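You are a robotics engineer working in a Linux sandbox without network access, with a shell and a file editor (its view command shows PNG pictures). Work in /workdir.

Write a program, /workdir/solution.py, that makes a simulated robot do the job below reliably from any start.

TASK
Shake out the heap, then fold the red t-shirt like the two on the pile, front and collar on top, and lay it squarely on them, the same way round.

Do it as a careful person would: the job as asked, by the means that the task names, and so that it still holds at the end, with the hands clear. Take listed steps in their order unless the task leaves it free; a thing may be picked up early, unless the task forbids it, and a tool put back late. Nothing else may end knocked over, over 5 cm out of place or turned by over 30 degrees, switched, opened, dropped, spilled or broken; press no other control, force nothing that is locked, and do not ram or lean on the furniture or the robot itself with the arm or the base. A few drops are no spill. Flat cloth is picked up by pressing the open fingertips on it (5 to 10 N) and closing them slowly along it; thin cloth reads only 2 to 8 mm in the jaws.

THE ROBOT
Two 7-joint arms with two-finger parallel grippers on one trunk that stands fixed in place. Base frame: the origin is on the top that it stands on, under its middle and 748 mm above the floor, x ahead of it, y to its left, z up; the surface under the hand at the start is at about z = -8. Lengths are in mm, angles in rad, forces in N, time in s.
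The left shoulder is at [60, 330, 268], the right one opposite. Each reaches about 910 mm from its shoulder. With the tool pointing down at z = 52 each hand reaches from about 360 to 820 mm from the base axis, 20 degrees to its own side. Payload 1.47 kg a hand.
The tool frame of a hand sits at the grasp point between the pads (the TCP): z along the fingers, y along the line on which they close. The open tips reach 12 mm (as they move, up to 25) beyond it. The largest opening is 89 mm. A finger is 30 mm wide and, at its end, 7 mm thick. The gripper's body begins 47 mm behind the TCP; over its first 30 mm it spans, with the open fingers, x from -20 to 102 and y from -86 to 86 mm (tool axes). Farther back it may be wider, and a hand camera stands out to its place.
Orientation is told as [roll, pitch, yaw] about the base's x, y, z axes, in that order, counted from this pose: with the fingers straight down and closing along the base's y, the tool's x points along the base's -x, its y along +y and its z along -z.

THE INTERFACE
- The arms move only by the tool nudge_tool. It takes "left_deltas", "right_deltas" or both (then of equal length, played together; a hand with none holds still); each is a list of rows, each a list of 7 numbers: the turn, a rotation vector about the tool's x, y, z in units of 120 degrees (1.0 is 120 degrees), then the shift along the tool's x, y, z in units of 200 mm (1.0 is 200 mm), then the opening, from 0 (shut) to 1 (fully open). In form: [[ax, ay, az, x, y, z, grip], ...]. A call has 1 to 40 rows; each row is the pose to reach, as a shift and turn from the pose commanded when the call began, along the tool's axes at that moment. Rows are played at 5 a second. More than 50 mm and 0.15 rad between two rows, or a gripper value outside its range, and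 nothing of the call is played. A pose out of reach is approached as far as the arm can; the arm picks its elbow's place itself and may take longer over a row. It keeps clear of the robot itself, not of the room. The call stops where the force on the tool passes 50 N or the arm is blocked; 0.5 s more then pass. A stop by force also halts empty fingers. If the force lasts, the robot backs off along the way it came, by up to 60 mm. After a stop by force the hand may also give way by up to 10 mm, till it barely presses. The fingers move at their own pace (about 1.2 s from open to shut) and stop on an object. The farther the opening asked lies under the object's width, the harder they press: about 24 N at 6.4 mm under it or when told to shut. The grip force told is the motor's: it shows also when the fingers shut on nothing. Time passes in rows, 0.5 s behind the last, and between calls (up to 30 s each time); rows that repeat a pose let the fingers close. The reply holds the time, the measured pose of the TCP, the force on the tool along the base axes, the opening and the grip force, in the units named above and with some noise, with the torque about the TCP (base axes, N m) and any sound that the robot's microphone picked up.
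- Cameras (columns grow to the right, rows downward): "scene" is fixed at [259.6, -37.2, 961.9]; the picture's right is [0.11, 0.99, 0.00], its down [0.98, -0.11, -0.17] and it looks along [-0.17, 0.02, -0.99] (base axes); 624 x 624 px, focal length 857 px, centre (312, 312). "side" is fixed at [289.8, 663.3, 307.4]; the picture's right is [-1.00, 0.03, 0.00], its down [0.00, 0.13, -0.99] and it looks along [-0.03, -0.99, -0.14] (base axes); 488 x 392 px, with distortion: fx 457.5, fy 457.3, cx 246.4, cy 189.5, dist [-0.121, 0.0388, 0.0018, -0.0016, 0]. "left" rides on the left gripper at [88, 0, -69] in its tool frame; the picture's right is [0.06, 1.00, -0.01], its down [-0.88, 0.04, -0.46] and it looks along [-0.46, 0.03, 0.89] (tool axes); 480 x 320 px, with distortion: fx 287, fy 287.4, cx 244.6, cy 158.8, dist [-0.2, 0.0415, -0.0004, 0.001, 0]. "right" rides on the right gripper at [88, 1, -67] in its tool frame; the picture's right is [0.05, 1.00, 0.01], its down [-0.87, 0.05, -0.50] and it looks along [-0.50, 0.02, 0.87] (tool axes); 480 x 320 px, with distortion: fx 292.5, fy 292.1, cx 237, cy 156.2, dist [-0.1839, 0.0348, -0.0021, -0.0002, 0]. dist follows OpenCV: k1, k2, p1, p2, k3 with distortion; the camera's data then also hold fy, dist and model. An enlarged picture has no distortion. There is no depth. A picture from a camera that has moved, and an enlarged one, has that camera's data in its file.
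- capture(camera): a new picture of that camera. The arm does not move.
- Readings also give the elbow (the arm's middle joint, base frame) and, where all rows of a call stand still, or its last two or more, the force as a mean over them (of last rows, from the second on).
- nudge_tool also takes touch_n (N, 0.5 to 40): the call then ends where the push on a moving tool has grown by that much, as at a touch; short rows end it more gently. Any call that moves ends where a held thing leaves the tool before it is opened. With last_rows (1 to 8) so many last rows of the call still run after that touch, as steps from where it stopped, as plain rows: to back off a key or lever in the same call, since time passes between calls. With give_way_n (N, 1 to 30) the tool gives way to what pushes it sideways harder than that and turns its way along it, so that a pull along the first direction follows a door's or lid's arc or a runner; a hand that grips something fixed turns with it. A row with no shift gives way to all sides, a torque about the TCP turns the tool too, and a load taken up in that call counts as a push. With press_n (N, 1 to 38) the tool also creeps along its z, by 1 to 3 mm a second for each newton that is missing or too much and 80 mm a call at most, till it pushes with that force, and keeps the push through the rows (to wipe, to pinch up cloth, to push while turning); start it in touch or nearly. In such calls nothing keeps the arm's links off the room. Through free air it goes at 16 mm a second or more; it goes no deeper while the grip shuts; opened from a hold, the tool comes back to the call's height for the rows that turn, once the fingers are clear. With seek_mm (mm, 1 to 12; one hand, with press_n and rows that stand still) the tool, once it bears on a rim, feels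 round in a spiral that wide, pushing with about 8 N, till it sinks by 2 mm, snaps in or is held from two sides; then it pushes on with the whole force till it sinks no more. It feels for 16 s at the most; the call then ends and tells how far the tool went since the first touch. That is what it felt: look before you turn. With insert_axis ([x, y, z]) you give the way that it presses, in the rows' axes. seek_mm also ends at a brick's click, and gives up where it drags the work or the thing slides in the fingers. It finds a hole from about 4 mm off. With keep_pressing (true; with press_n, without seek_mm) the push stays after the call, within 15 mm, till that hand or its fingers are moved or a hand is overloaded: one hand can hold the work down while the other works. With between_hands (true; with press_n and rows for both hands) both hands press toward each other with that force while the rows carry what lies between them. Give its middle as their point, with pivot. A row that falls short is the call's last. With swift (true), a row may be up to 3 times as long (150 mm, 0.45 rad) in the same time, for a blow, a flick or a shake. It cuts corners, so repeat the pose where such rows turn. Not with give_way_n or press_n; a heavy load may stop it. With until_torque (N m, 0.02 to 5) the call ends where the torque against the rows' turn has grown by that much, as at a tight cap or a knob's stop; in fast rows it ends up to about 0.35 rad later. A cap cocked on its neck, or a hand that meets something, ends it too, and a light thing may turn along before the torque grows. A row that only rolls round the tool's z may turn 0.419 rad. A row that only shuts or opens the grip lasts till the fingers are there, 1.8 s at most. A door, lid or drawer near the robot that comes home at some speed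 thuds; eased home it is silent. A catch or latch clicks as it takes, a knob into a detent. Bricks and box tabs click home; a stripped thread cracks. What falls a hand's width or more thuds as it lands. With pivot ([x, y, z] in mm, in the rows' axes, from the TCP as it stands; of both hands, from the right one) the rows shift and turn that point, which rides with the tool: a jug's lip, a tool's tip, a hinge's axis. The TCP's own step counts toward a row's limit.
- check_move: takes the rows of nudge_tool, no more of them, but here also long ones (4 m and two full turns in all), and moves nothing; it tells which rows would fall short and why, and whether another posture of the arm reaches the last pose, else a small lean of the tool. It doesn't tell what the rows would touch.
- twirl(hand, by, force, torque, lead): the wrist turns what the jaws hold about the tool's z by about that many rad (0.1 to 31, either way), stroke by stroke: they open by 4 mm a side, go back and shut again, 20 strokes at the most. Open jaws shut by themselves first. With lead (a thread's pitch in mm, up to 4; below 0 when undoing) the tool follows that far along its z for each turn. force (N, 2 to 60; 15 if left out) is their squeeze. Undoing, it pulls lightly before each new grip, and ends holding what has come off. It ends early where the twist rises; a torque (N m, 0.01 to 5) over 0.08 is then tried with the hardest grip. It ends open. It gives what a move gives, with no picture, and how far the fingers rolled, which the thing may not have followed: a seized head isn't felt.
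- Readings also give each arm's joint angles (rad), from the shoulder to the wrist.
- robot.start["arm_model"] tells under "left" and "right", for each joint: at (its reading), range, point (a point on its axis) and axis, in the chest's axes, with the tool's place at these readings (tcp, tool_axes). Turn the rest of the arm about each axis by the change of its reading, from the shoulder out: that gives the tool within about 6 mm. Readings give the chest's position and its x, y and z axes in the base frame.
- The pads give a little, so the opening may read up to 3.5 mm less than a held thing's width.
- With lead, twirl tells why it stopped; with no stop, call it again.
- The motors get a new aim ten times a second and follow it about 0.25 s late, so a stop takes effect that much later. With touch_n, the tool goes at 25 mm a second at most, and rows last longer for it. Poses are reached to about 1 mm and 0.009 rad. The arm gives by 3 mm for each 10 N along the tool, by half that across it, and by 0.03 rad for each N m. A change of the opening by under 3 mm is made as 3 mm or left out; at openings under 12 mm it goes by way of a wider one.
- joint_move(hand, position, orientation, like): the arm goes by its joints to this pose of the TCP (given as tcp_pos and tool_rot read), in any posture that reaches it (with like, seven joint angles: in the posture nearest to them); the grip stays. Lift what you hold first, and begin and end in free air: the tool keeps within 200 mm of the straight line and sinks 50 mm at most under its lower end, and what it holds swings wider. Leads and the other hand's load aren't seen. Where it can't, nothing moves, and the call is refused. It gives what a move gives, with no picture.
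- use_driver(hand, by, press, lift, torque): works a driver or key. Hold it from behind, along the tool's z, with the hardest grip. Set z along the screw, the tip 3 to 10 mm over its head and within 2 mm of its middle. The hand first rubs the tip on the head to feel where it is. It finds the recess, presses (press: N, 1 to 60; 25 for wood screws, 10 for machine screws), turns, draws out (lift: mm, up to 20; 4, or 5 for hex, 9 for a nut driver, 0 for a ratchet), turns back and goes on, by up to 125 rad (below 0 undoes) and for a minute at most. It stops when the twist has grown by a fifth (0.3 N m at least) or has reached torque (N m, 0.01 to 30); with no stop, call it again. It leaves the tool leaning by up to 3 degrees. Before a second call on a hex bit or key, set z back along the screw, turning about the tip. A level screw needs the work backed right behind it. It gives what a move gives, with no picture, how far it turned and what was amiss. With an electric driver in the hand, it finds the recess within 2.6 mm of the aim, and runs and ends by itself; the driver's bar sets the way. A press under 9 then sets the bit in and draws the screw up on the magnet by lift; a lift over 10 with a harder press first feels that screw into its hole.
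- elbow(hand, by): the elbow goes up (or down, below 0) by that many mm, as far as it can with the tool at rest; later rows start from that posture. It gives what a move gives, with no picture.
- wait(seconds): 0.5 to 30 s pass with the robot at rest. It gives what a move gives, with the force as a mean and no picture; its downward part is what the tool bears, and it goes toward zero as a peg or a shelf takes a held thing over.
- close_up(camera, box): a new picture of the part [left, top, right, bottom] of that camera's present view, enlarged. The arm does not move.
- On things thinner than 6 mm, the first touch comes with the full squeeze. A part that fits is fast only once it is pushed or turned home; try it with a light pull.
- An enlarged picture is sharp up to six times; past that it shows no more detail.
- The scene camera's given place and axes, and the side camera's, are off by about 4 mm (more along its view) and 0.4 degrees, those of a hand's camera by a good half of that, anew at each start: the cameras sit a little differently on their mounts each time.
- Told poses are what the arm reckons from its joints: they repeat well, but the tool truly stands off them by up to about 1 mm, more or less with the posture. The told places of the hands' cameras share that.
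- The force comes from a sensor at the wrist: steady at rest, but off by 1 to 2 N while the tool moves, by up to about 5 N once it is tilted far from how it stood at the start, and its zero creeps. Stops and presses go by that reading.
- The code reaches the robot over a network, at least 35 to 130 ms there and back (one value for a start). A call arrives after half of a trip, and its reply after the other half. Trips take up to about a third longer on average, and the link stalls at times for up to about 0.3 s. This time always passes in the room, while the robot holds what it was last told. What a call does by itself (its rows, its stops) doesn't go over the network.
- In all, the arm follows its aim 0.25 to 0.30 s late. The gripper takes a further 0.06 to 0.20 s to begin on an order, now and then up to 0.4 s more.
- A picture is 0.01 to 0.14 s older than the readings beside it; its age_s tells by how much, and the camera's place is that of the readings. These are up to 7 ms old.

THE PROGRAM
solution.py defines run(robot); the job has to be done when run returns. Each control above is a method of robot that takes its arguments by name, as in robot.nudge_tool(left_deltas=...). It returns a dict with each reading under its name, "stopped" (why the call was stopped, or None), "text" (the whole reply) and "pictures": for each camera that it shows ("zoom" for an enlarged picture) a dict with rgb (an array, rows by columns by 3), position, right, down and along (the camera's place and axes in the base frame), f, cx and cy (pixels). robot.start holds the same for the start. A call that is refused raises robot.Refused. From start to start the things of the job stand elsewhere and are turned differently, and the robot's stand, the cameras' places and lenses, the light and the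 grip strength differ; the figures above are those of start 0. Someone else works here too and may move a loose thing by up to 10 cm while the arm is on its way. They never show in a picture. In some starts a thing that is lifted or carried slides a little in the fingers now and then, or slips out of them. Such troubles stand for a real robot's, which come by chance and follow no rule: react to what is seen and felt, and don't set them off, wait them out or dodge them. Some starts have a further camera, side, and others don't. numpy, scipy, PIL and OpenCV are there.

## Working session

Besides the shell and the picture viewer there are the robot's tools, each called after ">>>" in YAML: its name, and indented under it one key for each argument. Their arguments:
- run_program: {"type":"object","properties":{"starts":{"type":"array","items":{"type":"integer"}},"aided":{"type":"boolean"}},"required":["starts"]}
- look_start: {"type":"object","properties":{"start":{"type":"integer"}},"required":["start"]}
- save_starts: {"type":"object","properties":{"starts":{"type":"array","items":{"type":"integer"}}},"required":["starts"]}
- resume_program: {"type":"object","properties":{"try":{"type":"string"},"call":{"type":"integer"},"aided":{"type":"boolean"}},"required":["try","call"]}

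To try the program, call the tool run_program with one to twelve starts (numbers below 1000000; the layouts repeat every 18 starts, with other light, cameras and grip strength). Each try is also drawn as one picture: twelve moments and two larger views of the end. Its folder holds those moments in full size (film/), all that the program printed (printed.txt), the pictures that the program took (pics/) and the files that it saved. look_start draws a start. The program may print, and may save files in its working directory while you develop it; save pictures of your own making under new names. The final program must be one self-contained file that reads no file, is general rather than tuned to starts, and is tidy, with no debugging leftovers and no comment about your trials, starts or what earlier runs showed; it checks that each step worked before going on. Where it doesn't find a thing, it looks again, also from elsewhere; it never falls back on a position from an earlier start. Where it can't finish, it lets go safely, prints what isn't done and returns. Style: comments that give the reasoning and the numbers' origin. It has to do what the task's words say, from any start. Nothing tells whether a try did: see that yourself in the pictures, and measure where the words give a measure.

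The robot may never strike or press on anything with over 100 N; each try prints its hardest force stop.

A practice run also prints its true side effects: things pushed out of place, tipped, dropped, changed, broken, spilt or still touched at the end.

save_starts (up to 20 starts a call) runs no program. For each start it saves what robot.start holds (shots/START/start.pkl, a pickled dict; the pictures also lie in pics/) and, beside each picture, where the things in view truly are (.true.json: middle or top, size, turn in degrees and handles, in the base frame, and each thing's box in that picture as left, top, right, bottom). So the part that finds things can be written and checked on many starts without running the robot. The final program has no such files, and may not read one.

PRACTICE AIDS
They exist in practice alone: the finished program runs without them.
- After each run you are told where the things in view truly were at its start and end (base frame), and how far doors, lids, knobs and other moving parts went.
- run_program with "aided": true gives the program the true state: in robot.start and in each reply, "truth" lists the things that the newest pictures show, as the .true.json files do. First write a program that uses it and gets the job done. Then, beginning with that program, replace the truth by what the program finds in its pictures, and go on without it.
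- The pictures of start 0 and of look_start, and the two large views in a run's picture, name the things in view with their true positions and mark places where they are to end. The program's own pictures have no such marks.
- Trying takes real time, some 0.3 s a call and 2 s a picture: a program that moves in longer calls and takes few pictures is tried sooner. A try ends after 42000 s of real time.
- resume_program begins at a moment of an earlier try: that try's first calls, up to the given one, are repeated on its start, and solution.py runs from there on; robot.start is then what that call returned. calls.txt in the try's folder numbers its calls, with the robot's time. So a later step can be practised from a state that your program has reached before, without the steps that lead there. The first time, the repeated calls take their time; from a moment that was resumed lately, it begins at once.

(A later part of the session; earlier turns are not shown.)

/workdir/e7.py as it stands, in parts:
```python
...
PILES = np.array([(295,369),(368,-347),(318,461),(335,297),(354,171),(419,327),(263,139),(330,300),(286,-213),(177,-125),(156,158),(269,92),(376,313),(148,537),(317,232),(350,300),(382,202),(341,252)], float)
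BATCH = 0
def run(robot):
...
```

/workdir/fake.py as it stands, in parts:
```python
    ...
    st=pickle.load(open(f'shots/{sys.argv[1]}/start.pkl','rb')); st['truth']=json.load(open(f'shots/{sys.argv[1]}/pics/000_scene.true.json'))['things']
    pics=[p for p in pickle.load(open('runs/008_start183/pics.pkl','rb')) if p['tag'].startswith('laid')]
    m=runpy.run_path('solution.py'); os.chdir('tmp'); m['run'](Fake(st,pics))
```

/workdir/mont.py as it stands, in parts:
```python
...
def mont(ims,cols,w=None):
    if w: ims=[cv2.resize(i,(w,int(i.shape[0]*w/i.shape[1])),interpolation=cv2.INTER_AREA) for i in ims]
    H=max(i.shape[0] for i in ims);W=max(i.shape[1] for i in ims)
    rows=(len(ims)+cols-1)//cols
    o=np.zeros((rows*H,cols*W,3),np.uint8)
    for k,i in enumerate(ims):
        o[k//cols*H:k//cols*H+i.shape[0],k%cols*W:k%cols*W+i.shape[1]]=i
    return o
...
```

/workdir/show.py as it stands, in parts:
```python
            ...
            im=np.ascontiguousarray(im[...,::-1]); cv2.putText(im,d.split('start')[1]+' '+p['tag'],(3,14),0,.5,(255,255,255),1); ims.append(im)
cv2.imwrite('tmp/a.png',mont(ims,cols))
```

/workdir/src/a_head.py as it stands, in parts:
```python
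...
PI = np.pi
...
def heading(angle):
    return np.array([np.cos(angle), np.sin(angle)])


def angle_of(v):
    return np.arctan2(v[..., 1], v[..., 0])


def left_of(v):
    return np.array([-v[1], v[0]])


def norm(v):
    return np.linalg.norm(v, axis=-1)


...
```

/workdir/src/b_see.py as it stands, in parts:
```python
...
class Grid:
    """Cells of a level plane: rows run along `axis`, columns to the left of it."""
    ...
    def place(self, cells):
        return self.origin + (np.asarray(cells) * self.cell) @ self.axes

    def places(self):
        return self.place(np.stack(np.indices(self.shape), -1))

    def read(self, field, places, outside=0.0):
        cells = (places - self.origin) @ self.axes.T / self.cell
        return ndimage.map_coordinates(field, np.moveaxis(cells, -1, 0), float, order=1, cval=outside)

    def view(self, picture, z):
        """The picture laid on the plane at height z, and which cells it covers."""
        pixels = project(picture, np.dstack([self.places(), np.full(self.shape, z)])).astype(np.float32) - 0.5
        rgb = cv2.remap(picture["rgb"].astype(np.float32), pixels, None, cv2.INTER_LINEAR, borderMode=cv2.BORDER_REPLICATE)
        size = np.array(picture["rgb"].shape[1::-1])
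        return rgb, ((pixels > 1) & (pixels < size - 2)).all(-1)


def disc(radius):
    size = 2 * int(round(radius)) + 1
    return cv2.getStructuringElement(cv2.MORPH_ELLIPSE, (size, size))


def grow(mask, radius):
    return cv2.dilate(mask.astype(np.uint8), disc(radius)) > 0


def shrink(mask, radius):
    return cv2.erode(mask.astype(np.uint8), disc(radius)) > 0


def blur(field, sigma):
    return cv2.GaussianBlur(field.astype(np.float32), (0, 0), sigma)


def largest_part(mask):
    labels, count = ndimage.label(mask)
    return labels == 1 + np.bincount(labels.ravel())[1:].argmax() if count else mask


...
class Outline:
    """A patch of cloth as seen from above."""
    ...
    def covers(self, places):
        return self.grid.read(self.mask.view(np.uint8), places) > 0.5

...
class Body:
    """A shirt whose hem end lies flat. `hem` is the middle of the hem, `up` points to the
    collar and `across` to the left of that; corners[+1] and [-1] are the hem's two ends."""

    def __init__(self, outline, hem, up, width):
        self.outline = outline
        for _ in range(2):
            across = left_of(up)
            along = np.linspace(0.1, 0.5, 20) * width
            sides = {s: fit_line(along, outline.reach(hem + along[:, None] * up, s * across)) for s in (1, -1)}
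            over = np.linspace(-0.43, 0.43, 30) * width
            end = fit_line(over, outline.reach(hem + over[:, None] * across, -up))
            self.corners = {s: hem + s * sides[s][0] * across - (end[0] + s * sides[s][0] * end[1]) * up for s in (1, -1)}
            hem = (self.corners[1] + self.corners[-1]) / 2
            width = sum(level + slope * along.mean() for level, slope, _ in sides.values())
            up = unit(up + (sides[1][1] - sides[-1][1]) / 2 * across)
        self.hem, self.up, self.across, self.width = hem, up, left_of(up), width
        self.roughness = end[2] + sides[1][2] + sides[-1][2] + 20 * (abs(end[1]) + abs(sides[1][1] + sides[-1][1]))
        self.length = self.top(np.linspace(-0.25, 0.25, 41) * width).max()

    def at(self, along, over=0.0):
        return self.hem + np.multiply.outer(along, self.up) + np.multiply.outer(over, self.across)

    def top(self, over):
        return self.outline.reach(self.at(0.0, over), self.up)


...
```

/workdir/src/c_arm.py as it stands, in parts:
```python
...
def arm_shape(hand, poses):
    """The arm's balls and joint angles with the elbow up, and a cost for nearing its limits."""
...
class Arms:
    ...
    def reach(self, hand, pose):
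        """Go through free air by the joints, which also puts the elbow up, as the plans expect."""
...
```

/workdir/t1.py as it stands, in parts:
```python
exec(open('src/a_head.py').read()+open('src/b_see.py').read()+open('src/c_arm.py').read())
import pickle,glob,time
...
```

>>> run_program:
  starts: [18,19,20,21,22,23,24,25,26]
  aided: true

```text
start 18: the program ran to its end; ended at 28 s after 19 calls; force stops 0; side effects: none; picture: runs/012_start18/film.png
truly, at the start (base frame, mm): red t-shirt middle [292.0, -71.0, 24.0], its own corners (two of the hem, then the upper outer ends) [[213.0, -69.0, -6.0], [286.0, -67.0, -6.0], [333.0, -174.0, -7.0], [244.0, 10.0, -7.0]], the middle of its top edge [374.0, -101.0, -3.0], 21% lying open; red banana plug middle [291.0, -321.0, -2.0], turned -57.0 degrees; red banana plug middle [386.0, -384.0, -2.0], turned -71.0 degrees; red patch lead middle [261.0, -406.0, -5.0]; folded yellow t-shirt middle [295.0, 369.0, 22.0]; blue banana plug middle [309.0, -474.0, -2.0], turned -50.0 degrees; folded blue t-shirt middle [293.0, 377.0, 2.0]; blue banana plug middle [390.0, -551.0, -2.0], turned -64.0 degrees
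truly, at the end (base frame, mm): red t-shirt middle [292.0, -71.0, 24.0], its own corners (two of the hem, then the upper outer ends) [[213.0, -69.0, -6.0], [286.0, -67.0, -6.0], [333.0, -174.0, -7.0], [244.0, 10.0, -7.0]], the middle of its top edge [374.0, -101.0, -3.0], 21% lying open; folded yellow t-shirt middle [295.0, 369.0, 22.0]; folded blue t-shirt middle [293.0, 377.0, 2.0]

start 19: the program ran to its end; ended at 31 s after 19 calls; force stops 0; side effects: none; picture: runs/012_start19/film.png
truly, at the start (base frame, mm): red t-shirt middle [157.0, 69.0, 32.0], its own corners (two of the hem, then the upper outer ends) [[237.0, 67.0, 1.0], [164.0, 65.0, 1.0], [116.0, 171.0, 1.0], [206.0, -13.0, 1.0]], the middle of its top edge [76.0, 98.0, 5.0], 21% lying open; red patch lead middle [259.0, 418.0, 3.0]; folded yellow t-shirt middle [368.0, -347.0, 30.0]; red banana plug middle [192.0, 395.0, 6.0], turned 136.0 degrees; folded blue t-shirt middle [363.0, -354.0, 10.0]; blue patch lead middle [331.0, 503.0, 2.0]; blue banana plug middle [229.0, 478.0, 6.0], turned 87.0 degrees; red banana plug middle [150.0, 412.0, 6.0], turned 101.0 degrees
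truly, at the end (base frame, mm): red t-shirt middle [157.0, 69.0, 32.0], its own corners (two of the hem, then the upper outer ends) [[237.0, 67.0, 1.0], [164.0, 65.0, 1.0], [116.0, 171.0, 1.0], [206.0, -13.0, 1.0]], the middle of its top edge [76.0, 98.0, 5.0], 21% lying open; folded yellow t-shirt middle [368.0, -347.0, 30.0]; folded blue t-shirt middle [363.0, -354.0, 10.0]

start 20: the program ran to its end; ended at 24 s after 19 calls; force stops 0; side effects: none; picture: runs/012_start20/film.png
truly, at the start (base frame, mm): red t-shirt middle [357.0, 120.0, 24.0], its own corners (two of the hem, then the upper outer ends) [[278.0, 116.0, -7.0], [351.0, 123.0, -7.0], [406.0, 20.0, -7.0], [303.0, 197.0, -7.0]], the middle of its top edge [441.0, 96.0, -3.0], 20% lying open; folded yellow t-shirt middle [318.0, 461.0, 22.0]; folded blue t-shirt middle [322.0, 468.0, 2.0]; red banana plug middle [415.0, -272.0, -2.0], turned -101.0 degrees; red banana plug middle [344.0, -275.0, -2.0], turned -22.0 degrees; red patch lead middle [299.0, -292.0, -6.0]; blue banana plug middle [344.0, -372.0, -2.0], turned -93.0 degrees
truly, at the end (base frame, mm): red t-shirt middle [357.0, 120.0, 24.0], its own corners (two of the hem, then the upper outer ends) [[278.0, 116.0, -7.0], [351.0, 123.0, -7.0], [406.0, 20.0, -7.0], [303.0, 197.0, -7.0]], the middle of its top edge [441.0, 96.0, -3.0], 20% lying open; blue banana plug middle [341.0, -430.0, -2.0], turned -93.0 degrees; blue patch lead middle [244.0, -396.0, -5.0]; blue banana plug middle [344.0, -372.0, -2.0], turned -93.0 degrees

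start 21: the program ran to its end; ended at 29 s after 19 calls; force stops 0; side effects: none; picture: runs/012_start21/film.png
truly, at the start (base frame, mm): red t-shirt middle [327.0, -50.0, 29.0], its own corners (two of the hem, then the upper outer ends) [[251.0, -27.0, -2.0], [321.0, -45.0, -2.0], [339.0, -160.0, -2.0], [301.0, 41.0, -2.0]], the middle of its top edge [398.0, -100.0, 2.0], 20% lying open; red banana plug middle [381.0, -450.0, 3.0], turned -76.0 degrees; red banana plug middle [387.0, -476.0, 3.0], turned -71.0 degrees; blue banana plug middle [388.0, -532.0, 3.0], turned -88.0 degrees; red patch lead middle [290.0, -492.0, 0.0]; blue banana plug middle [390.0, -590.0, 3.0], turned -88.0 degrees; blue patch lead middle [291.0, -564.0, 0.0]; folded yellow t-shirt middle [371.0, 284.0, 27.0]; folded blue t-shirt middle [375.0, 291.0, 7.0]
truly, at the end (base frame, mm): red t-shirt middle [327.0, -50.0, 29.0], its own corners (two of the hem, then the upper outer ends) [[251.0, -27.0, -2.0], [321.0, -45.0, -2.0], [339.0, -160.0, -2.0], [301.0, 41.0, -2.0]], the middle of its top edge [398.0, -100.0, 2.0], 20% lying open

start 22: the program ran to its end; ended at 27 s after 19 calls; force stops 0; side effects: none; picture: runs/012_start22/film.png
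truly, at the start (base frame, mm): red t-shirt middle [355.0, -35.0, 22.0], its own corners (two of the hem, then the upper outer ends) [[285.0, -72.0, -8.0], [347.0, -35.0, -8.0], [441.0, -104.0, -8.0], [272.0, 12.0, -8.0]], the middle of its top edge [440.0, -20.0, -4.0], 20% lying open; folded yellow t-shirt middle [354.0, 171.0, 20.0]; folded blue t-shirt middle [358.0, 178.0, 0.0]; red banana plug middle [334.0, -396.0, -4.0], turned -42.0 degrees; red banana plug middle [357.0, -442.0, -4.0], turned -24.0 degrees; blue banana plug middle [382.0, -532.0, -4.0], turned -89.0 degrees; red patch lead middle [275.0, -485.0, -7.0]; blue banana plug middle [383.0, -590.0, -4.0], turned -89.0 degrees; blue patch lead middle [284.0, -564.0, -7.0]
truly, at the end (base frame, mm): red t-shirt middle [355.0, -35.0, 22.0], its own corners (two of the hem, then the upper outer ends) [[285.0, -72.0, -8.0], [347.0, -35.0, -8.0], [441.0, -104.0, -8.0], [272.0, 12.0, -8.0]], the middle of its top edge [440.0, -20.0, -4.0], 20% lying open

start 23: the program ran to its end; ended at 25 s after 19 calls; force stops 0; side effects: none; picture: runs/012_start23/film.png
truly, at the start (base frame, mm): red t-shirt middle [367.0, 34.0, 31.0], its own corners (two of the hem, then the upper outer ends) [[289.0, 52.0, 1.0], [361.0, 39.0, 1.0], [385.0, -75.0, 0.0], [336.0, 123.0, 0.0]], the middle of its top edge [440.0, -13.0, 5.0], 21% lying open; folded yellow t-shirt middle [419.0, 327.0, 29.0]; folded blue t-shirt middle [428.0, 329.0, 9.0]; red banana plug middle [352.0, -314.0, 5.0], turned -99.0 degrees; red patch lead middle [234.0, -328.0, 2.0]; red banana plug middle [302.0, -393.0, 5.0], turned -100.0 degrees
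truly, at the end (base frame, mm): red t-shirt middle [367.0, 34.0, 31.0], its own corners (two of the hem, then the upper outer ends) [[289.0, 52.0, 1.0], [361.0, 39.0, 1.0], [385.0, -75.0, 0.0], [336.0, 123.0, 0.0]], the middle of its top edge [440.0, -13.0, 5.0], 21% lying open; blue banana plug middle [323.0, -536.0, 5.0], turned -96.0 degrees; blue patch lead middle [228.0, -497.0, 2.0]; blue banana plug middle [330.0, -478.0, 5.0], turned -96.0 degrees; red banana plug middle [302.0, -393.0, 5.0], turned -100.0 degrees; red patch lead middle [234.0, -328.0, 2.0]

start 24: the program ran to its end; ended at 27 s after 19 calls; force stops 0; side effects: none; picture: runs/012_start24/film.png
truly, at the start (base frame, mm): red t-shirt middle [376.0, -197.0, 27.0], its own corners (two of the hem, then the upper outer ends) [[300.0, -175.0, -3.0], [371.0, -192.0, -3.0], [390.0, -307.0, -3.0], [349.0, -107.0, -3.0]], the middle of its top edge [447.0, -247.0, 1.0], 21% lying open; red banana plug middle [383.0, -487.0, 2.0], turned -104.0 degrees; red banana plug middle [397.0, -528.0, 1.0], turned -96.0 degrees; red patch lead middle [293.0, -496.0, -2.0]; blue banana plug middle [274.0, -571.0, 1.0], turned -36.0 degrees; blue banana plug middle [366.0, -643.0, 2.0], turned -50.0 degrees; folded yellow t-shirt middle [263.0, 139.0, 26.0]; folded blue t-shirt middle [269.0, 133.0, 6.0]; blue patch lead middle [253.0, -676.0, -2.0]; wiring chart middle [590.0, -827.0, 128.0], turned -95.0 degrees
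truly, at the end (base frame, mm): red t-shirt middle [376.0, -197.0, 27.0], its own corners (two of the hem, then the upper outer ends) [[300.0, -175.0, -3.0], [371.0, -192.0, -3.0], [390.0, -307.0, -3.0], [349.0, -107.0, -3.0]], the middle of its top edge [447.0, -247.0, 1.0], 21% lying open

start 25: the program ran to its end; ended at 31 s after 19 calls; force stops 0; side effects: none; picture: runs/012_start25/film.png
truly, at the start (base frame, mm): red t-shirt middle [328.0, -42.0, 29.0], its own corners (two of the hem, then the upper outer ends) [[251.0, -61.0, -1.0], [321.0, -40.0, -1.0], [394.0, -131.0, -2.0], [260.0, 24.0, -2.0]], the middle of its top edge [415.0, -50.0, 2.0], 20% lying open; folded yellow t-shirt middle [294.0, 311.0, 27.0]; folded blue t-shirt middle [299.0, 318.0, 7.0]; red banana plug middle [389.0, -391.0, 3.0], turned -101.0 degrees; red patch lead middle [277.0, -391.0, 0.0]; red banana plug middle [356.0, -409.0, 3.0], turned -77.0 degrees; blue banana plug middle [405.0, -465.0, 3.0], turned -75.0 degrees
truly, at the end (base frame, mm): red t-shirt middle [328.0, -42.0, 29.0], its own corners (two of the hem, then the upper outer ends) [[251.0, -61.0, -1.0], [321.0, -40.0, -1.0], [394.0, -131.0, -2.0], [260.0, 24.0, -2.0]], the middle of its top edge [415.0, -50.0, 2.0], 20% lying open; folded yellow t-shirt middle [294.0, 311.0, 27.0]; folded blue t-shirt middle [299.0, 318.0, 7.0]

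start 26: the program ran to its end; ended at 29 s after 19 calls; force stops 0; side effects: none; picture: runs/012_start26/film.png
truly, at the start (base frame, mm): red t-shirt middle [196.0, 151.0, 24.0], its own corners (two of the hem, then the upper outer ends) [[275.0, 144.0, -6.0], [203.0, 147.0, -6.0], [161.0, 256.0, -7.0], [240.0, 67.0, -7.0]], the middle of its top edge [117.0, 185.0, -3.0], 21% lying open; red patch lead middle [234.0, 505.0, -5.0]; blue patch lead middle [221.0, 651.0, -5.0]; red banana plug middle [177.0, 461.0, -2.0], turned 87.0 degrees; blue banana plug middle [169.0, 585.0, -2.0], turned 115.0 degrees; red banana plug middle [115.0, 490.0, -2.0], turned 111.0 degrees; blue banana plug middle [115.0, 604.0, -2.0], turned 134.0 degrees; folded yellow t-shirt middle [286.0, -213.0, 22.0]
truly, at the end (base frame, mm): red t-shirt middle [196.0, 151.0, 24.0], its own corners (two of the hem, then the upper outer ends) [[275.0, 144.0, -6.0], [203.0, 147.0, -6.0], [161.0, 256.0, -7.0], [240.0, 67.0, -7.0]], the middle of its top edge [117.0, 185.0, -3.0], 21% lying open
```

```bash
cd /workdir && sed -i 's/^BATCH = 0/BATCH = 1/' solution.py
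```

```text
(no output)
```

>>> run_program:
  starts: [27,10,29,30,13,32,33,34,35]
  aided: true

```text
start 27: the program crashed; ended at 13 s after 7 calls; force stops 0; side effects: none; picture: runs/013_start27/film.png
truly, at the start (base frame, mm): red t-shirt middle [286.0, 184.0, 29.0], its own corners (two of the hem, then the upper outer ends) [[365.0, 176.0, -1.0], [292.0, 180.0, -1.0], [253.0, 290.0, -2.0], [328.0, 100.0, -2.0]], the middle of its top edge [207.0, 220.0, 3.0], 21% lying open; red patch lead middle [288.0, 514.0, 0.0]; red banana plug middle [235.0, 588.0, 3.0], turned 56.0 degrees; blue patch lead middle [329.0, 673.0, 0.0]; blue banana plug middle [247.0, 658.0, 3.0], turned 81.0 degrees; red banana plug middle [167.0, 520.0, 3.0], turned 80.0 degrees; blue banana plug middle [218.0, 677.0, 3.0], turned 94.0 degrees; folded yellow t-shirt middle [177.0, -125.0, 27.0]; folded blue t-shirt middle [170.0, -120.0, 7.0]
truly, at the end (base frame, mm): red t-shirt middle [286.0, 184.0, 29.0], its own corners (two of the hem, then the upper outer ends) [[365.0, 176.0, -1.0], [292.0, 180.0, -1.0], [253.0, 290.0, -2.0], [328.0, 100.0, -2.0]], the middle of its top edge [207.0, 220.0, 3.0], 21% lying open
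Traceback (most recent call last):
  File "solution.py", line 568, in run
    for h in HANDS: A.reach(h, view_pose(h, [250, 560 * SIDE[h]], 620, PI + .6 * SIDE[h])); cap(h, 'outer_' + h)
                    ~~~~~~~^^^^^^^^^^^^^^^^^^^^^^^^^^^^^^^^^^^^^^^^^^^^^^^^^^^^^^^^^^^^^^^
  File "solution.py", line 540, in reach
    raise Setback(self.reading["stopped"])
<run_path>.Setback: stopped (right hand): the arm was blocked (forearm on something outside); the commanded pose is now the measured one

start 10: the program ran to its end; ended at 29 s after 19 calls; force stops 0; side effects: none; picture: runs/013_start10/film.png
truly, at the start (base frame, mm): red t-shirt middle [178.0, -176.0, 28.0], its own corners (two of the hem, then the upper outer ends) [[102.0, -198.0, -3.0], [171.0, -174.0, -3.0], [249.0, -261.0, -3.0], [107.0, -113.0, -3.0]], the middle of its top edge [265.0, -179.0, 1.0], 20% lying open; red banana plug middle [262.0, -413.0, 2.0], turned -72.0 degrees; blue banana plug middle [271.0, -560.0, 2.0], turned -40.0 degrees; red banana plug middle [194.0, -545.0, 2.0], turned -102.0 degrees; blue banana plug middle [216.0, -597.0, 2.0], turned -20.0 degrees; red patch lead middle [140.0, -463.0, -1.0]; blue patch lead middle [183.0, -646.0, -1.0]; folded yellow t-shirt middle [156.0, 158.0, 26.0]; wiring chart middle [560.0, -751.0, 129.0], turned -83.0 degrees; folded blue t-shirt middle [161.0, 165.0, 6.0]
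truly, at the end (base frame, mm): red t-shirt middle [178.0, -176.0, 28.0], its own corners (two of the hem, then the upper outer ends) [[102.0, -198.0, -3.0], [171.0, -174.0, -3.0], [249.0, -261.0, -3.0], [107.0, -113.0, -3.0]], the middle of its top edge [265.0, -179.0, 1.0], 20% lying open

start 29: the program ran to its end; ended at 28 s after 19 calls; force stops 0; side effects: none; picture: runs/013_start29/film.png
truly, at the start (base frame, mm): red t-shirt middle [363.0, -182.0, 27.0], its own corners (two of the hem, then the upper outer ends) [[285.0, -192.0, -3.0], [357.0, -179.0, -3.0], [419.0, -278.0, -3.0], [304.0, -109.0, -3.0]], the middle of its top edge [449.0, -200.0, 1.0], 20% lying open; blue banana plug middle [359.0, -558.0, 1.0], turned -80.0 degrees; red banana plug middle [318.0, -507.0, 1.0], turned -82.0 degrees; red banana plug middle [322.0, -450.0, 1.0], turned -88.0 degrees; blue banana plug middle [341.0, -622.0, 1.0], turned -87.0 degrees; blue patch lead middle [252.0, -593.0, -2.0]; red patch lead middle [222.0, -485.0, -2.0]; folded yellow t-shirt middle [269.0, 92.0, 25.0]; folded blue t-shirt middle [275.0, 98.0, 5.0]; wiring chart middle [594.0, -816.0, 128.0], turned -92.0 degrees
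truly, at the end (base frame, mm): red t-shirt middle [363.0, -182.0, 27.0], its own corners (two of the hem, then the upper outer ends) [[285.0, -192.0, -3.0], [357.0, -179.0, -3.0], [419.0, -278.0, -3.0], [304.0, -109.0, -3.0]], the middle of its top edge [449.0, -200.0, 1.0], 20% lying open

start 30: the program ran to its end; ended at 29 s after 19 calls; force stops 0; side effects: none; picture: runs/013_start30/film.png
truly, at the start (base frame, mm): red t-shirt middle [386.0, -13.0, 25.0], its own corners (two of the hem, then the upper outer ends) [[308.0, -27.0, -6.0], [379.0, -10.0, -6.0], [447.0, -105.0, -6.0], [323.0, 57.0, -6.0]], the middle of its top edge [472.0, -26.0, -2.0], 21% lying open; folded yellow t-shirt middle [376.0, 313.0, 23.0]; folded blue t-shirt middle [376.0, 321.0, 3.0]; red banana plug middle [460.0, -278.0, -1.0], turned -84.0 degrees; red patch lead middle [369.0, -323.0, -4.0]; red banana plug middle [471.0, -330.0, -1.0], turned -75.0 degrees
truly, at the end (base frame, mm): red t-shirt middle [386.0, -13.0, 25.0], its own corners (two of the hem, then the upper outer ends) [[308.0, -27.0, -6.0], [379.0, -10.0, -6.0], [447.0, -105.0, -6.0], [323.0, 57.0, -6.0]], the middle of its top edge [472.0, -26.0, -2.0], 21% lying open; folded yellow t-shirt middle [376.0, 313.0, 23.0]

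start 13: the program ran to its end; ended at 24 s after 19 calls; force stops 0; side effects: none; picture: runs/013_start13/film.png
truly, at the start (base frame, mm): red t-shirt middle [290.0, 210.0, 27.0], its own corners (two of the hem, then the upper outer ends) [[212.0, 197.0, -3.0], [283.0, 213.0, -3.0], [350.0, 118.0, -3.0], [227.0, 280.0, -3.0]], the middle of its top edge [376.0, 197.0, 1.0], 21% lying open; red banana plug middle [280.0, -93.0, 1.0], turned -89.0 degrees; blue banana plug middle [329.0, -169.0, 1.0], turned -75.0 degrees; red banana plug middle [269.0, -115.0, 1.0], turned -98.0 degrees; folded yellow t-shirt middle [148.0, 537.0, 25.0]; folded blue t-shirt middle [155.0, 542.0, 5.0]; blue banana plug middle [336.0, -245.0, 1.0], turned -119.0 degrees; red patch lead middle [179.0, -100.0, 0.0]
truly, at the end (base frame, mm): red t-shirt middle [290.0, 210.0, 27.0], its own corners (two of the hem, then the upper outer ends) [[212.0, 197.0, -3.0], [283.0, 213.0, -3.0], [350.0, 118.0, -3.0], [227.0, 280.0, -3.0]], the middle of its top edge [376.0, 197.0, 1.0], 21% lying open

start 32: the program ran to its end; ended at 25 s after 19 calls; force stops 0; side effects: none; picture: runs/013_start32/film.png
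truly, at the start (base frame, mm): red t-shirt middle [337.0, 6.0, 22.0], its own corners (two of the hem, then the upper outer ends) [[259.0, -6.0, -8.0], [330.0, 9.0, -8.0], [395.0, -89.0, -8.0], [276.0, 78.0, -8.0]], the middle of its top edge [423.0, -10.0, -4.0], 21% lying open; red banana plug middle [322.0, -315.0, -4.0], turned -82.0 degrees; folded yellow t-shirt middle [317.0, 232.0, 20.0]; folded blue t-shirt middle [317.0, 240.0, 0.0]; red banana plug middle [304.0, -403.0, -4.0], turned -90.0 degrees; red patch lead middle [215.0, -359.0, -7.0]; blue banana plug middle [284.0, -491.0, -4.0], turned -97.0 degrees
truly, at the end (base frame, mm): red t-shirt middle [337.0, 6.0, 22.0], its own corners (two of the hem, then the upper outer ends) [[259.0, -6.0, -8.0], [330.0, 9.0, -8.0], [395.0, -89.0, -8.0], [276.0, 78.0, -8.0]], the middle of its top edge [423.0, -10.0, -4.0], 21% lying open; blue banana plug middle [277.0, -549.0, -4.0], turned -97.0 degrees; blue banana plug middle [284.0, -491.0, -4.0], turned -97.0 degrees; blue patch lead middle [182.0, -509.0, -7.0]; red banana plug middle [304.0, -403.0, -4.0], turned -90.0 degrees; red patch lead middle [215.0, -359.0, -7.0]; wiring chart middle [535.0, -719.0, 123.0], turned -97.0 degrees

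start 33: the program ran to its end; ended at 28 s after 19 calls; force stops 0; side effects: none; picture: runs/013_start33/film.png
truly, at the start (base frame, mm): red t-shirt middle [275.0, -99.0, 30.0], its own corners (two of the hem, then the upper outer ends) [[196.0, -91.0, -1.0], [269.0, -94.0, -1.0], [309.0, -204.0, -1.0], [232.0, -14.0, -1.0]], the middle of its top edge [354.0, -133.0, 3.0], 21% lying open; red banana plug middle [302.0, -404.0, 3.0], turned -59.0 degrees; folded yellow t-shirt middle [341.0, 303.0, 28.0]; folded blue t-shirt middle [346.0, 309.0, 8.0]; red banana plug middle [291.0, -511.0, 4.0], turned -73.0 degrees; blue banana plug middle [293.0, -533.0, 3.0], turned -83.0 degrees; red patch lead middle [203.0, -473.0, 0.0]
truly, at the end (base frame, mm): red t-shirt middle [275.0, -99.0, 30.0], its own corners (two of the hem, then the upper outer ends) [[196.0, -91.0, -1.0], [269.0, -94.0, -1.0], [309.0, -204.0, -1.0], [232.0, -14.0, -1.0]], the middle of its top edge [354.0, -133.0, 3.0], 21% lying open; folded yellow t-shirt middle [341.0, 303.0, 28.0]

start 34: the program ran to its end; ended at 27 s after 19 calls; force stops 0; side effects: none; picture: runs/013_start34/film.png
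truly, at the start (base frame, mm): red t-shirt middle [324.0, -171.0, 32.0], its own corners (two of the hem, then the upper outer ends) [[245.0, -174.0, 1.0], [318.0, -167.0, 1.0], [372.0, -271.0, 1.0], [271.0, -93.0, 1.0]], the middle of its top edge [408.0, -195.0, 5.0], 20% lying open; red banana plug middle [366.0, -421.0, 6.0], turned -103.0 degrees; red banana plug middle [326.0, -496.0, 6.0], turned -97.0 degrees; blue banana plug middle [382.0, -620.0, 6.0], turned -131.0 degrees; blue banana plug middle [333.0, -612.0, 6.0], turned -69.0 degrees; red patch lead middle [251.0, -442.0, 3.0]; blue patch lead middle [277.0, -577.0, 3.0]; folded yellow t-shirt middle [382.0, 202.0, 30.0]; folded blue t-shirt middle [386.0, 210.0, 10.0]; wiring chart middle [621.0, -767.0, 133.0], turned -88.0 degrees
truly, at the end (base frame, mm): red t-shirt middle [324.0, -171.0, 32.0], its own corners (two of the hem, then the upper outer ends) [[245.0, -174.0, 1.0], [318.0, -167.0, 1.0], [372.0, -271.0, 1.0], [271.0, -93.0, 1.0]], the middle of its top edge [408.0, -195.0, 5.0], 20% lying open

start 35: the program ran to its end; ended at 28 s after 19 calls; force stops 0; side effects: none; picture: runs/013_start35/film.png
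truly, at the start (base frame, mm): red t-shirt middle [269.0, -62.0, 24.0], its own corners (two of the hem, then the upper outer ends) [[190.0, -56.0, -7.0], [263.0, -58.0, -7.0], [305.0, -167.0, -7.0], [225.0, 21.0, -7.0]], the middle of its top edge [350.0, -96.0, -3.0], 21% lying open; folded yellow t-shirt middle [341.0, 252.0, 22.0]; folded blue t-shirt middle [349.0, 249.0, 2.0]; red banana plug middle [300.0, -354.0, -2.0], turned -80.0 degrees; red banana plug middle [351.0, -381.0, -2.0], turned -56.0 degrees; red patch lead middle [242.0, -414.0, -5.0]
truly, at the end (base frame, mm): red t-shirt middle [269.0, -62.0, 24.0], its own corners (two of the hem, then the upper outer ends) [[190.0, -56.0, -7.0], [263.0, -58.0, -7.0], [305.0, -167.0, -7.0], [225.0, 21.0, -7.0]], the middle of its top edge [350.0, -96.0, -3.0], 21% lying open
```

```bash
cd /workdir
cat > data.py <<'E'
import pickle,glob
D={}
for d in glob.glob('/workdir/runs/01[23]_start*/out.pkl'):
    o=pickle.load(open(d,'rb')); D[o['n']]=o
D=dict(sorted(D.items()))
ZT={0:-8,1:-.3,2:-8.3,3:-3.3,4:-9.3,5:-.7,6:-4.3,7:-2.8,8:-7.8,9:-2.8,10:-4.3,11:-4.3,12:-7.3,13:-4.3,14:-9.3,15:-2.3,16:-.3,17:-8.3}
E
python3 - <<'E'
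from data import *; from solution import *; from mont import mont
import pickle
ims=[]
for n,o in D.items():
    g=Grid([330,60],[450,700],3.6); im=np.zeros(g.shape+(3,),np.float32)
    a,sa=g.view(o['survey_left'],0); b,sb=g.view(o['survey_right'],0); y=g.places()[...,1]
    im=np.where((y>0)[...,None],a*sa[...,None],b*sb[...,None]).astype(np.uint8)[::-1,::-1,::-1].copy(); cv2.putText(im,str(n),(3,14),0,.5,(255,255,255),1); ims.append(im)
cv2.imwrite('tmp/a.png',mont(ims,4))
np.set_printoptions(precision=2,suppress=True)
for p in ([230,-560,500,PI-.6,-.4,.27,88],[265,-210,585,PI,-.48,0,88]): b,j,c=arm_shape('right',np.array(p,float)); print(b[[7,11]],j,c)
E
cat runs/013_start27/calls.txt | cut -c1-300 | tail -3
```

```text
[[ 102.16 -429.12  704.62]
 [ -10.8  -163.57  504.46]] [-1.17 -0.83 -0.    2.02  0.25  1.54 -0.5 ] 2.278076086030163
[[  97.86 -264.06  795.91]
 [ -13.99 -458.88  525.95]] [ 1.05 -0.7  -0.    1.62 -0.46  1.94  0.79] 69.68282966807772
5 10.8 s joint_move
6 11.0 s capture
7 13.0 s joint_move
```

View /workdir/tmp/a.png

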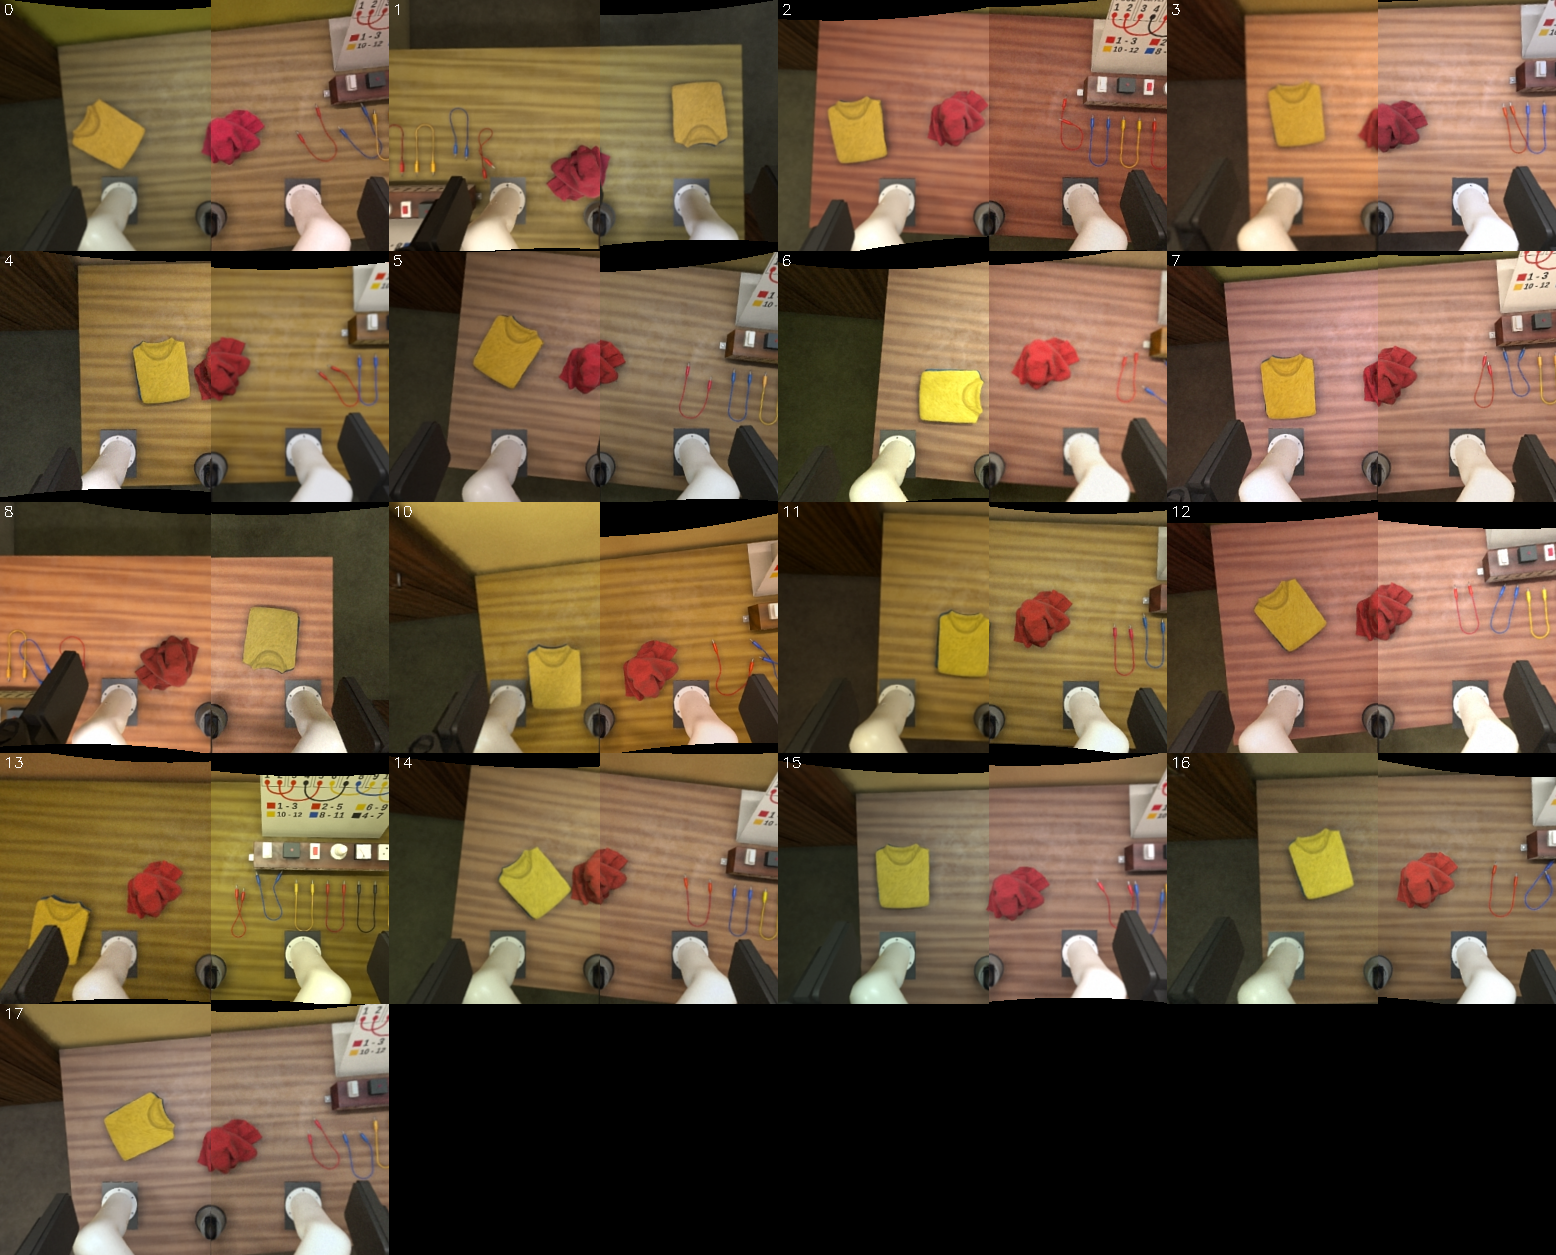

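```bash
cd /workdir
cat >> data.py <<'E'
import numpy as np
PILES = np.array([(295,369),(368,-347),(318,461),(371,284),(354,171),(419,327),(263,139),(294,311),(286,-213),(177,-125),(156,158),(269,92),(376,313),(148,537),(317,232),(341,303),(382,202),(341,252)], float)
HEAPS = np.array([(292,-71),(157,69),(357,120),(327,-50),(355,-35),(367,34),(376,-197),(328,-42),(196,151),(286,184),(178,-176),(363,-182),(386,-13),(290,210),(337,6),(275,-99),(324,-171),(269,-62)], float)
DIRS=[57,-178,7,4,5,-32,-92,2,176,99,0,-3,37,-10,40,0,13,-62]
OLD={n:pickle.load(open(f'/workdir/runs/006_start{n}/out.pkl','rb'))['pics'] for n in (1,4,6,8,9,10,13,15)}
E
python3 - <<'E'
from data import *; from solution import *; from mont import mont
np.set_printoptions(precision=2,suppress=True,linewidth=200)
S=[(n,k,o[k]) for n,o in D.items() for k in ('survey_left','survey_right','pile')]+[(n,'old',p) for n,P in OLD.items() for p in P[:2]]
for d in glob.glob('runs/009*'): S.append((3,d[-4:],pickle.load(open(d+'/pics.pkl','rb'))[0]))
R=[]
for n,k,p in S:
    g=Grid(PILES[n],220,3.); rgb,seen=g.view(p,30); r=norm(g.places()-PILES[n]); L=np.log(blur(rgb,1)+8)
    if seen[r<70].mean()<.9: continue
    a=np.median(L[r<70],0); t=L[(r>160)&seen&(abs(g.places()[...,1])<400)]; b=np.median(t,0); d=a-b
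    R.append(((d[0]+d[1])/2-d[2],d[1]-d[0],d[1],n,k,np.exp(a)-8,np.exp(b)-8))
R.sort(key=lambda r:r[0]+r[1])
for r in R[:12]+R[-2:]: print(np.array(r[:3]),*r[3:5],r[5].round(),r[6].round())
ims=[]
for n,o in list(D.items())[:16]:
    im=cv2.resize(o['pileZ']['rgb'],(390,260),interpolation=cv2.INTER_AREA)[...,::-1].copy(); cv2.putText(im,str(n),(3,14),0,.5,(255,255,255),1); ims.append(im)
cv2.imwrite('tmp/a.png',mont(ims,4))
E
```

```text
[ 0.24 -0.08  0.21] 1 survey_left [196. 148.  64.] [144. 119.  63.]
[0.12 0.07 0.34] 10 survey_right [190. 141.  47.] [143.  99.  38.]
[0.12 0.07 0.25] 10 old [177. 131.  44.] [145. 100.  39.]
[0.14 0.06 0.26] 10 pile [184. 153.  53.] [149. 116.  48.]
[ 0.32 -0.1   0.21] 1 pile [189. 154.  74.] [137. 124.  79.]
[0.16 0.06 0.22] 10 old [186. 155.  52.] [158. 122.  50.]
[ 0.34 -0.1   0.16] 1 survey_right [185. 150.  72.] [140. 127.  83.]
[0.2  0.04 0.26] 10 survey_left [189. 157.  54.] [150. 118.  51.]
[0.34 0.   0.25] 15 old [203. 152.  75.] [157. 117.  83.]
[0.37 0.01 0.2 ] 3 t111 [144. 123.  58.] [118. 100.  71.]
[0.35 0.06 0.4 ] 4 old [176. 132.  62.] [123.  85.  60.]
[0.33 0.13 0.37] 3 rt39 [163. 125.  51.] [126.  84.  52.]
[0.98 0.05 0.22] 7 pile [216. 166.  51.] [182. 132. 122.]
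[0.91 0.14 0.5 ] 6 survey_right [223. 182.  49.] [153. 107.  84.]
```

View /workdir/tmp/a.png

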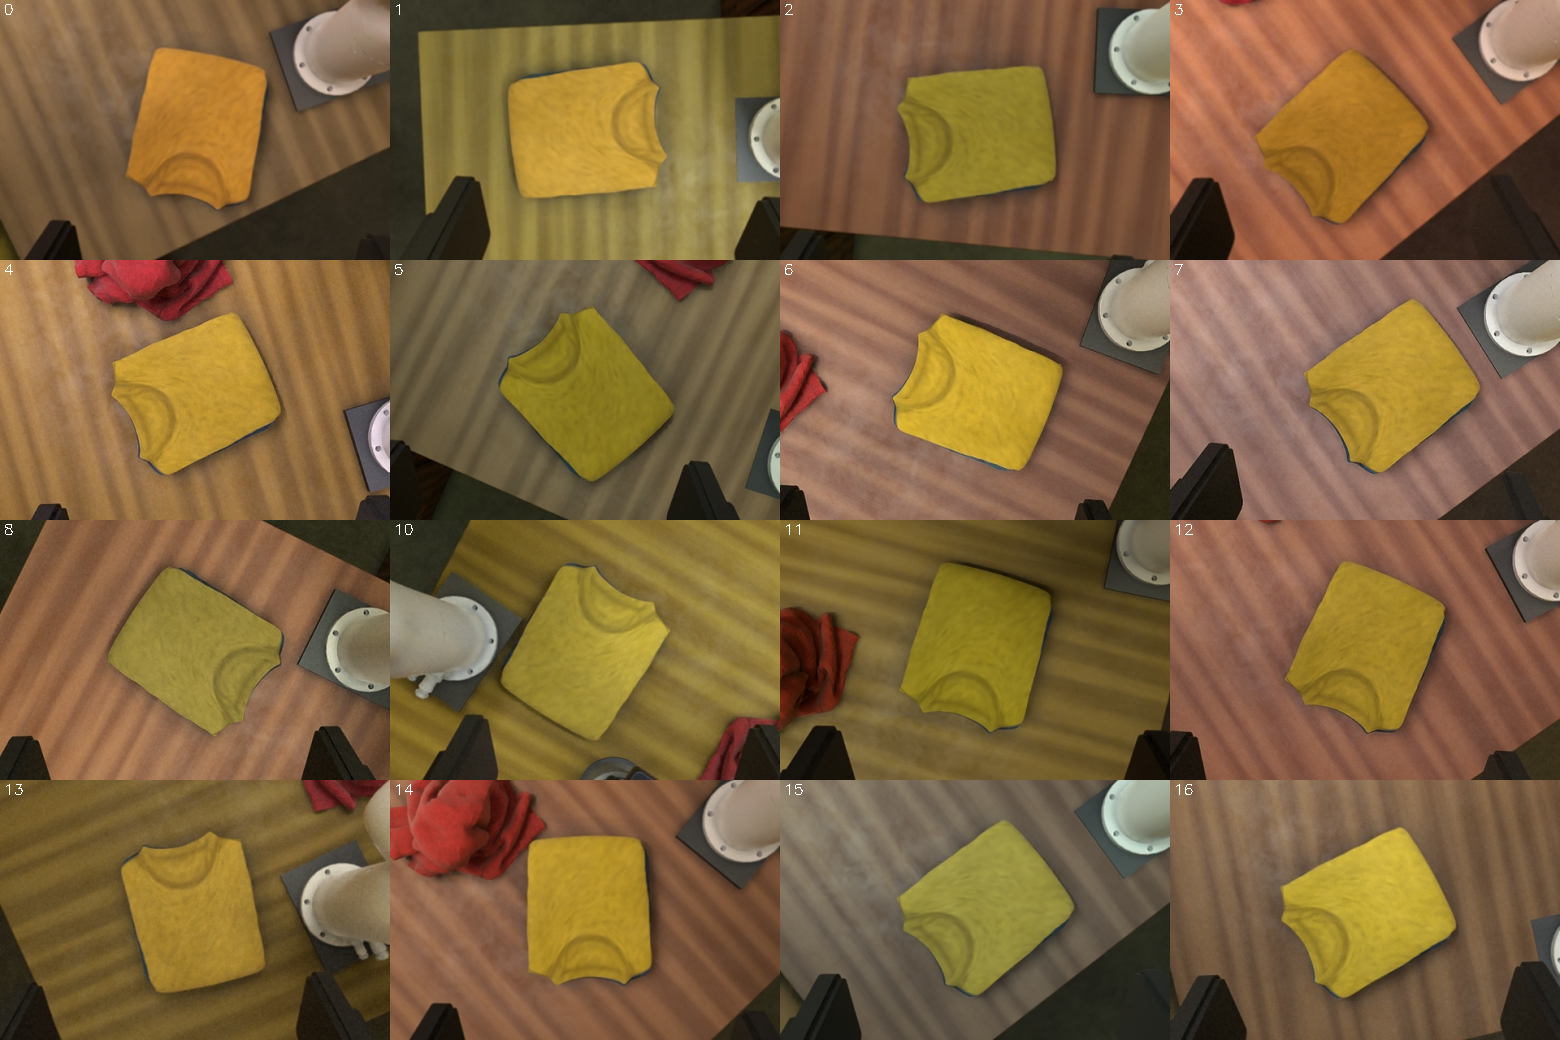

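```bash
cd /workdir && python3 - <<'E'
s=open('src/b_see.py').read().rstrip('\n')
s=s.replace('''    """A shirt whose hem end lies flat. `hem` is the middle of the hem, `up` points to the
    collar and `across` to the left of that; corners[+1] and [-1] are the hem's two ends."""

    def __init__(self, outline, hem, up, width):''','''    """A shirt, open or folded, whose lower end lies flat. `hem` is the middle of that end, `up`
    points to the collar and `across` to the left of that; corners[+1] and [-1] are the end's
    corners. The sides are taken to be straight for `straight` times the width."""

    def __init__(self, outline, hem, up, width, straight=0.5):''').replace("np.linspace(0.1, 0.5, 20) * width","np.linspace(0.1, straight, 20) * width")
s+='''


def folded_body(outline, up):
    """The Body of a folded shirt whose collar points roughly along `up`."""
    width = sum(outline.reach(outline.middle, s * left_of(up)) for s in (1, -1))
    back, ahead = (outline.reach(outline.middle, s * up) for s in (-1, 1))
    return Body(outline, outline.middle - back * up, up, width, 0.8 * (back + ahead) / width)


def neckline(picture, z, body):
    """How plainly the front's deep neckline shows, in percent of brightness, and how far off
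    the middle. It is a dark half oval between the collar's peaks; the back has none."""
    grid = Grid(body.at(body.length), 130, axis=body.up)
    light = np.log(grid.view(picture, z)[0].sum(-1) + 20)
    cloth = shrink(body.outline.covers(grid.places()), 3)
    darkness = 100 * cloth * (blur(light * cloth, 8) / (blur(cloth, 8) + 1e-6) - blur(light, 2))
    arc = heading(np.linspace(PI - 1.1, PI + 1.1, 24))
    shapes = np.array(list(itertools.product(range(-25, 16, 2), range(-36, 37, 3), (48, 60), (46, 54, 62))))
    marks = grid.read(darkness, grid.place(130 + shapes[:, None, :2] + shapes[:, None, 2:] * arc))
    scores = np.sort(marks)[:, :16].mean(1)        # a crease darkens only a part of the arc
    return scores.max(), shapes[scores.argmax(), 1]


def yellowest(picture, z):
    """The middle of the yellowest shirt-sized patch, and by how much it outdoes the bench."""
    grid = Grid((330, 0), (400, 800), 5.0)
    rgb, seen = grid.view(picture, z)
    yellow = (np.minimum(rgb[..., 0], 1.25 * rgb[..., 1]) - 1.25 * rgb[..., 2]) * seen
    around = ndimage.percentile_filter(blur(yellow, 3)[::4, ::4], 70, footprint=disc(11) > np.pad(disc(8), 3))
    lead = blur(cv2.erode(blur(yellow, 2), disc(8)), 6) - cv2.resize(around, yellow.shape[::-1])
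    return grid.place(np.unravel_index(lead.argmax(), lead.shape)), lead.max()


def find_pile(picture, z, near):
    """The folded yellow shirt about that place as a Body, or None."""
    for _ in range(2):      # the second round starts from the true middle
        grid = Grid(near, 230, 2.0)
        marks = np.array([cv2.GC_FGD, cv2.GC_PR_FGD, cv2.GC_PR_BGD, cv2.GC_BGD], np.uint8)[
            np.digitize(norm(grid.places() - near), [45, 85, 195])]
        cv2.grabCut(grid.view(picture, z)[0].astype(np.uint8), marks, None, None, None, 4, cv2.GC_INIT_WITH_MASK)
        mask = ndimage.binary_fill_holes(marks % 2 == 1)
        outline = Outline(grid, mask & grow(largest_part(shrink(mask, 10)), 16))
        near = outline.middle
    _, size, angle = cv2.minAreaRect(outline.edge.astype(np.float32))
    if min(size) < 130 or max(size) > 300 or outline.area < 0.83 * size[0] * size[1]:
        return None
    bodies = [folded_body(outline, heading(np.radians(angle) + k * PI / 2)) for k in range(4)]
    return max(bodies, key=lambda body: neckline(picture, z, body)[0] - 0.3 * body.roughness)


def matching_height(first, second, middle, heights):
    """The height at which two pictures of the cloth round `middle` agree best."""
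    grid, scores = Grid(middle, 65), []
    for z in heights:
        a, b = (blur(grey, 1) - blur(grey, 8) for grey in (grid.view(p, z)[0].sum(-1) for p in (first, second)))
        scores.append(np.corrcoef(a.ravel(), b.ravel())[0, 1])
    return heights[np.argmax(scores)]


'''
open('src/b_see.py','w').write(s)
E
cat src/a_head.py src/b_see.py src/c_arm.py > parts.py; cat > t2.py <<'E'
from data import *; from parts import *; import time
np.set_printoptions(precision=1,suppress=True,linewidth=200)
for n,o in D.items():
    t=time.time(); Y=[yellowest(o[k],25) for k in ('survey_left','survey_right')]
    c=max(Y,key=lambda y:y[1])[0]
    z=matching_height(o['pileZ'],o['pile2Z'],c,np.arange(10,70.))
    r=[]
    for k in ('pileZ','pile2Z'):
        b=find_pile(o[k],z-8,c)
        r.append(None if b is None else np.array([*b.hem,np.degrees(angle_of(b.up)),b.width,b.length,b.roughness,*neckline(o[k],z,b)]))
    print(n,[(int(norm(y[0]-PILES[n])),int(y[1])) for y in Y],round(z-ZT[n]),*r,round(time.time()-t,1))
print([(n,[(int(norm(y[0]-PILES[n])),int(y[1])) for y in (yellowest(p,25) for p in P[:2])]) for n,P in OLD.items()])
E
python3 t2.py
```

```text
Traceback (most recent call last):
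  File "/workdir/t2.py", line 9, in <module>
    b=find_pile(o[k],z-8,c)
  File "/workdir/parts.py", line 289, in find_pile
    return max(bodies, key=lambda body: neckline(picture, z, body)[0] - 0.3 * body.roughness)
  File "/workdir/parts.py", line 289, in <lambda>
    return max(bodies, key=lambda body: neckline(picture, z, body)[0] - 0.3 * body.roughness)
                                        ~~~~~~~~^^^^^^^^^^^^^^^^^^
  File "/workdir/parts.py", line 260, in neckline
    marks = grid.read(darkness, grid.place(130 + shapes[:, None, :2] + shapes[:, None, 2:] * arc))
                                                                       ~~~~~~~~~~~~~~~~~~~~^~~~~
ValueError: operands could not be broadcast together with shapes (3150,1,2) (2,24) 
```

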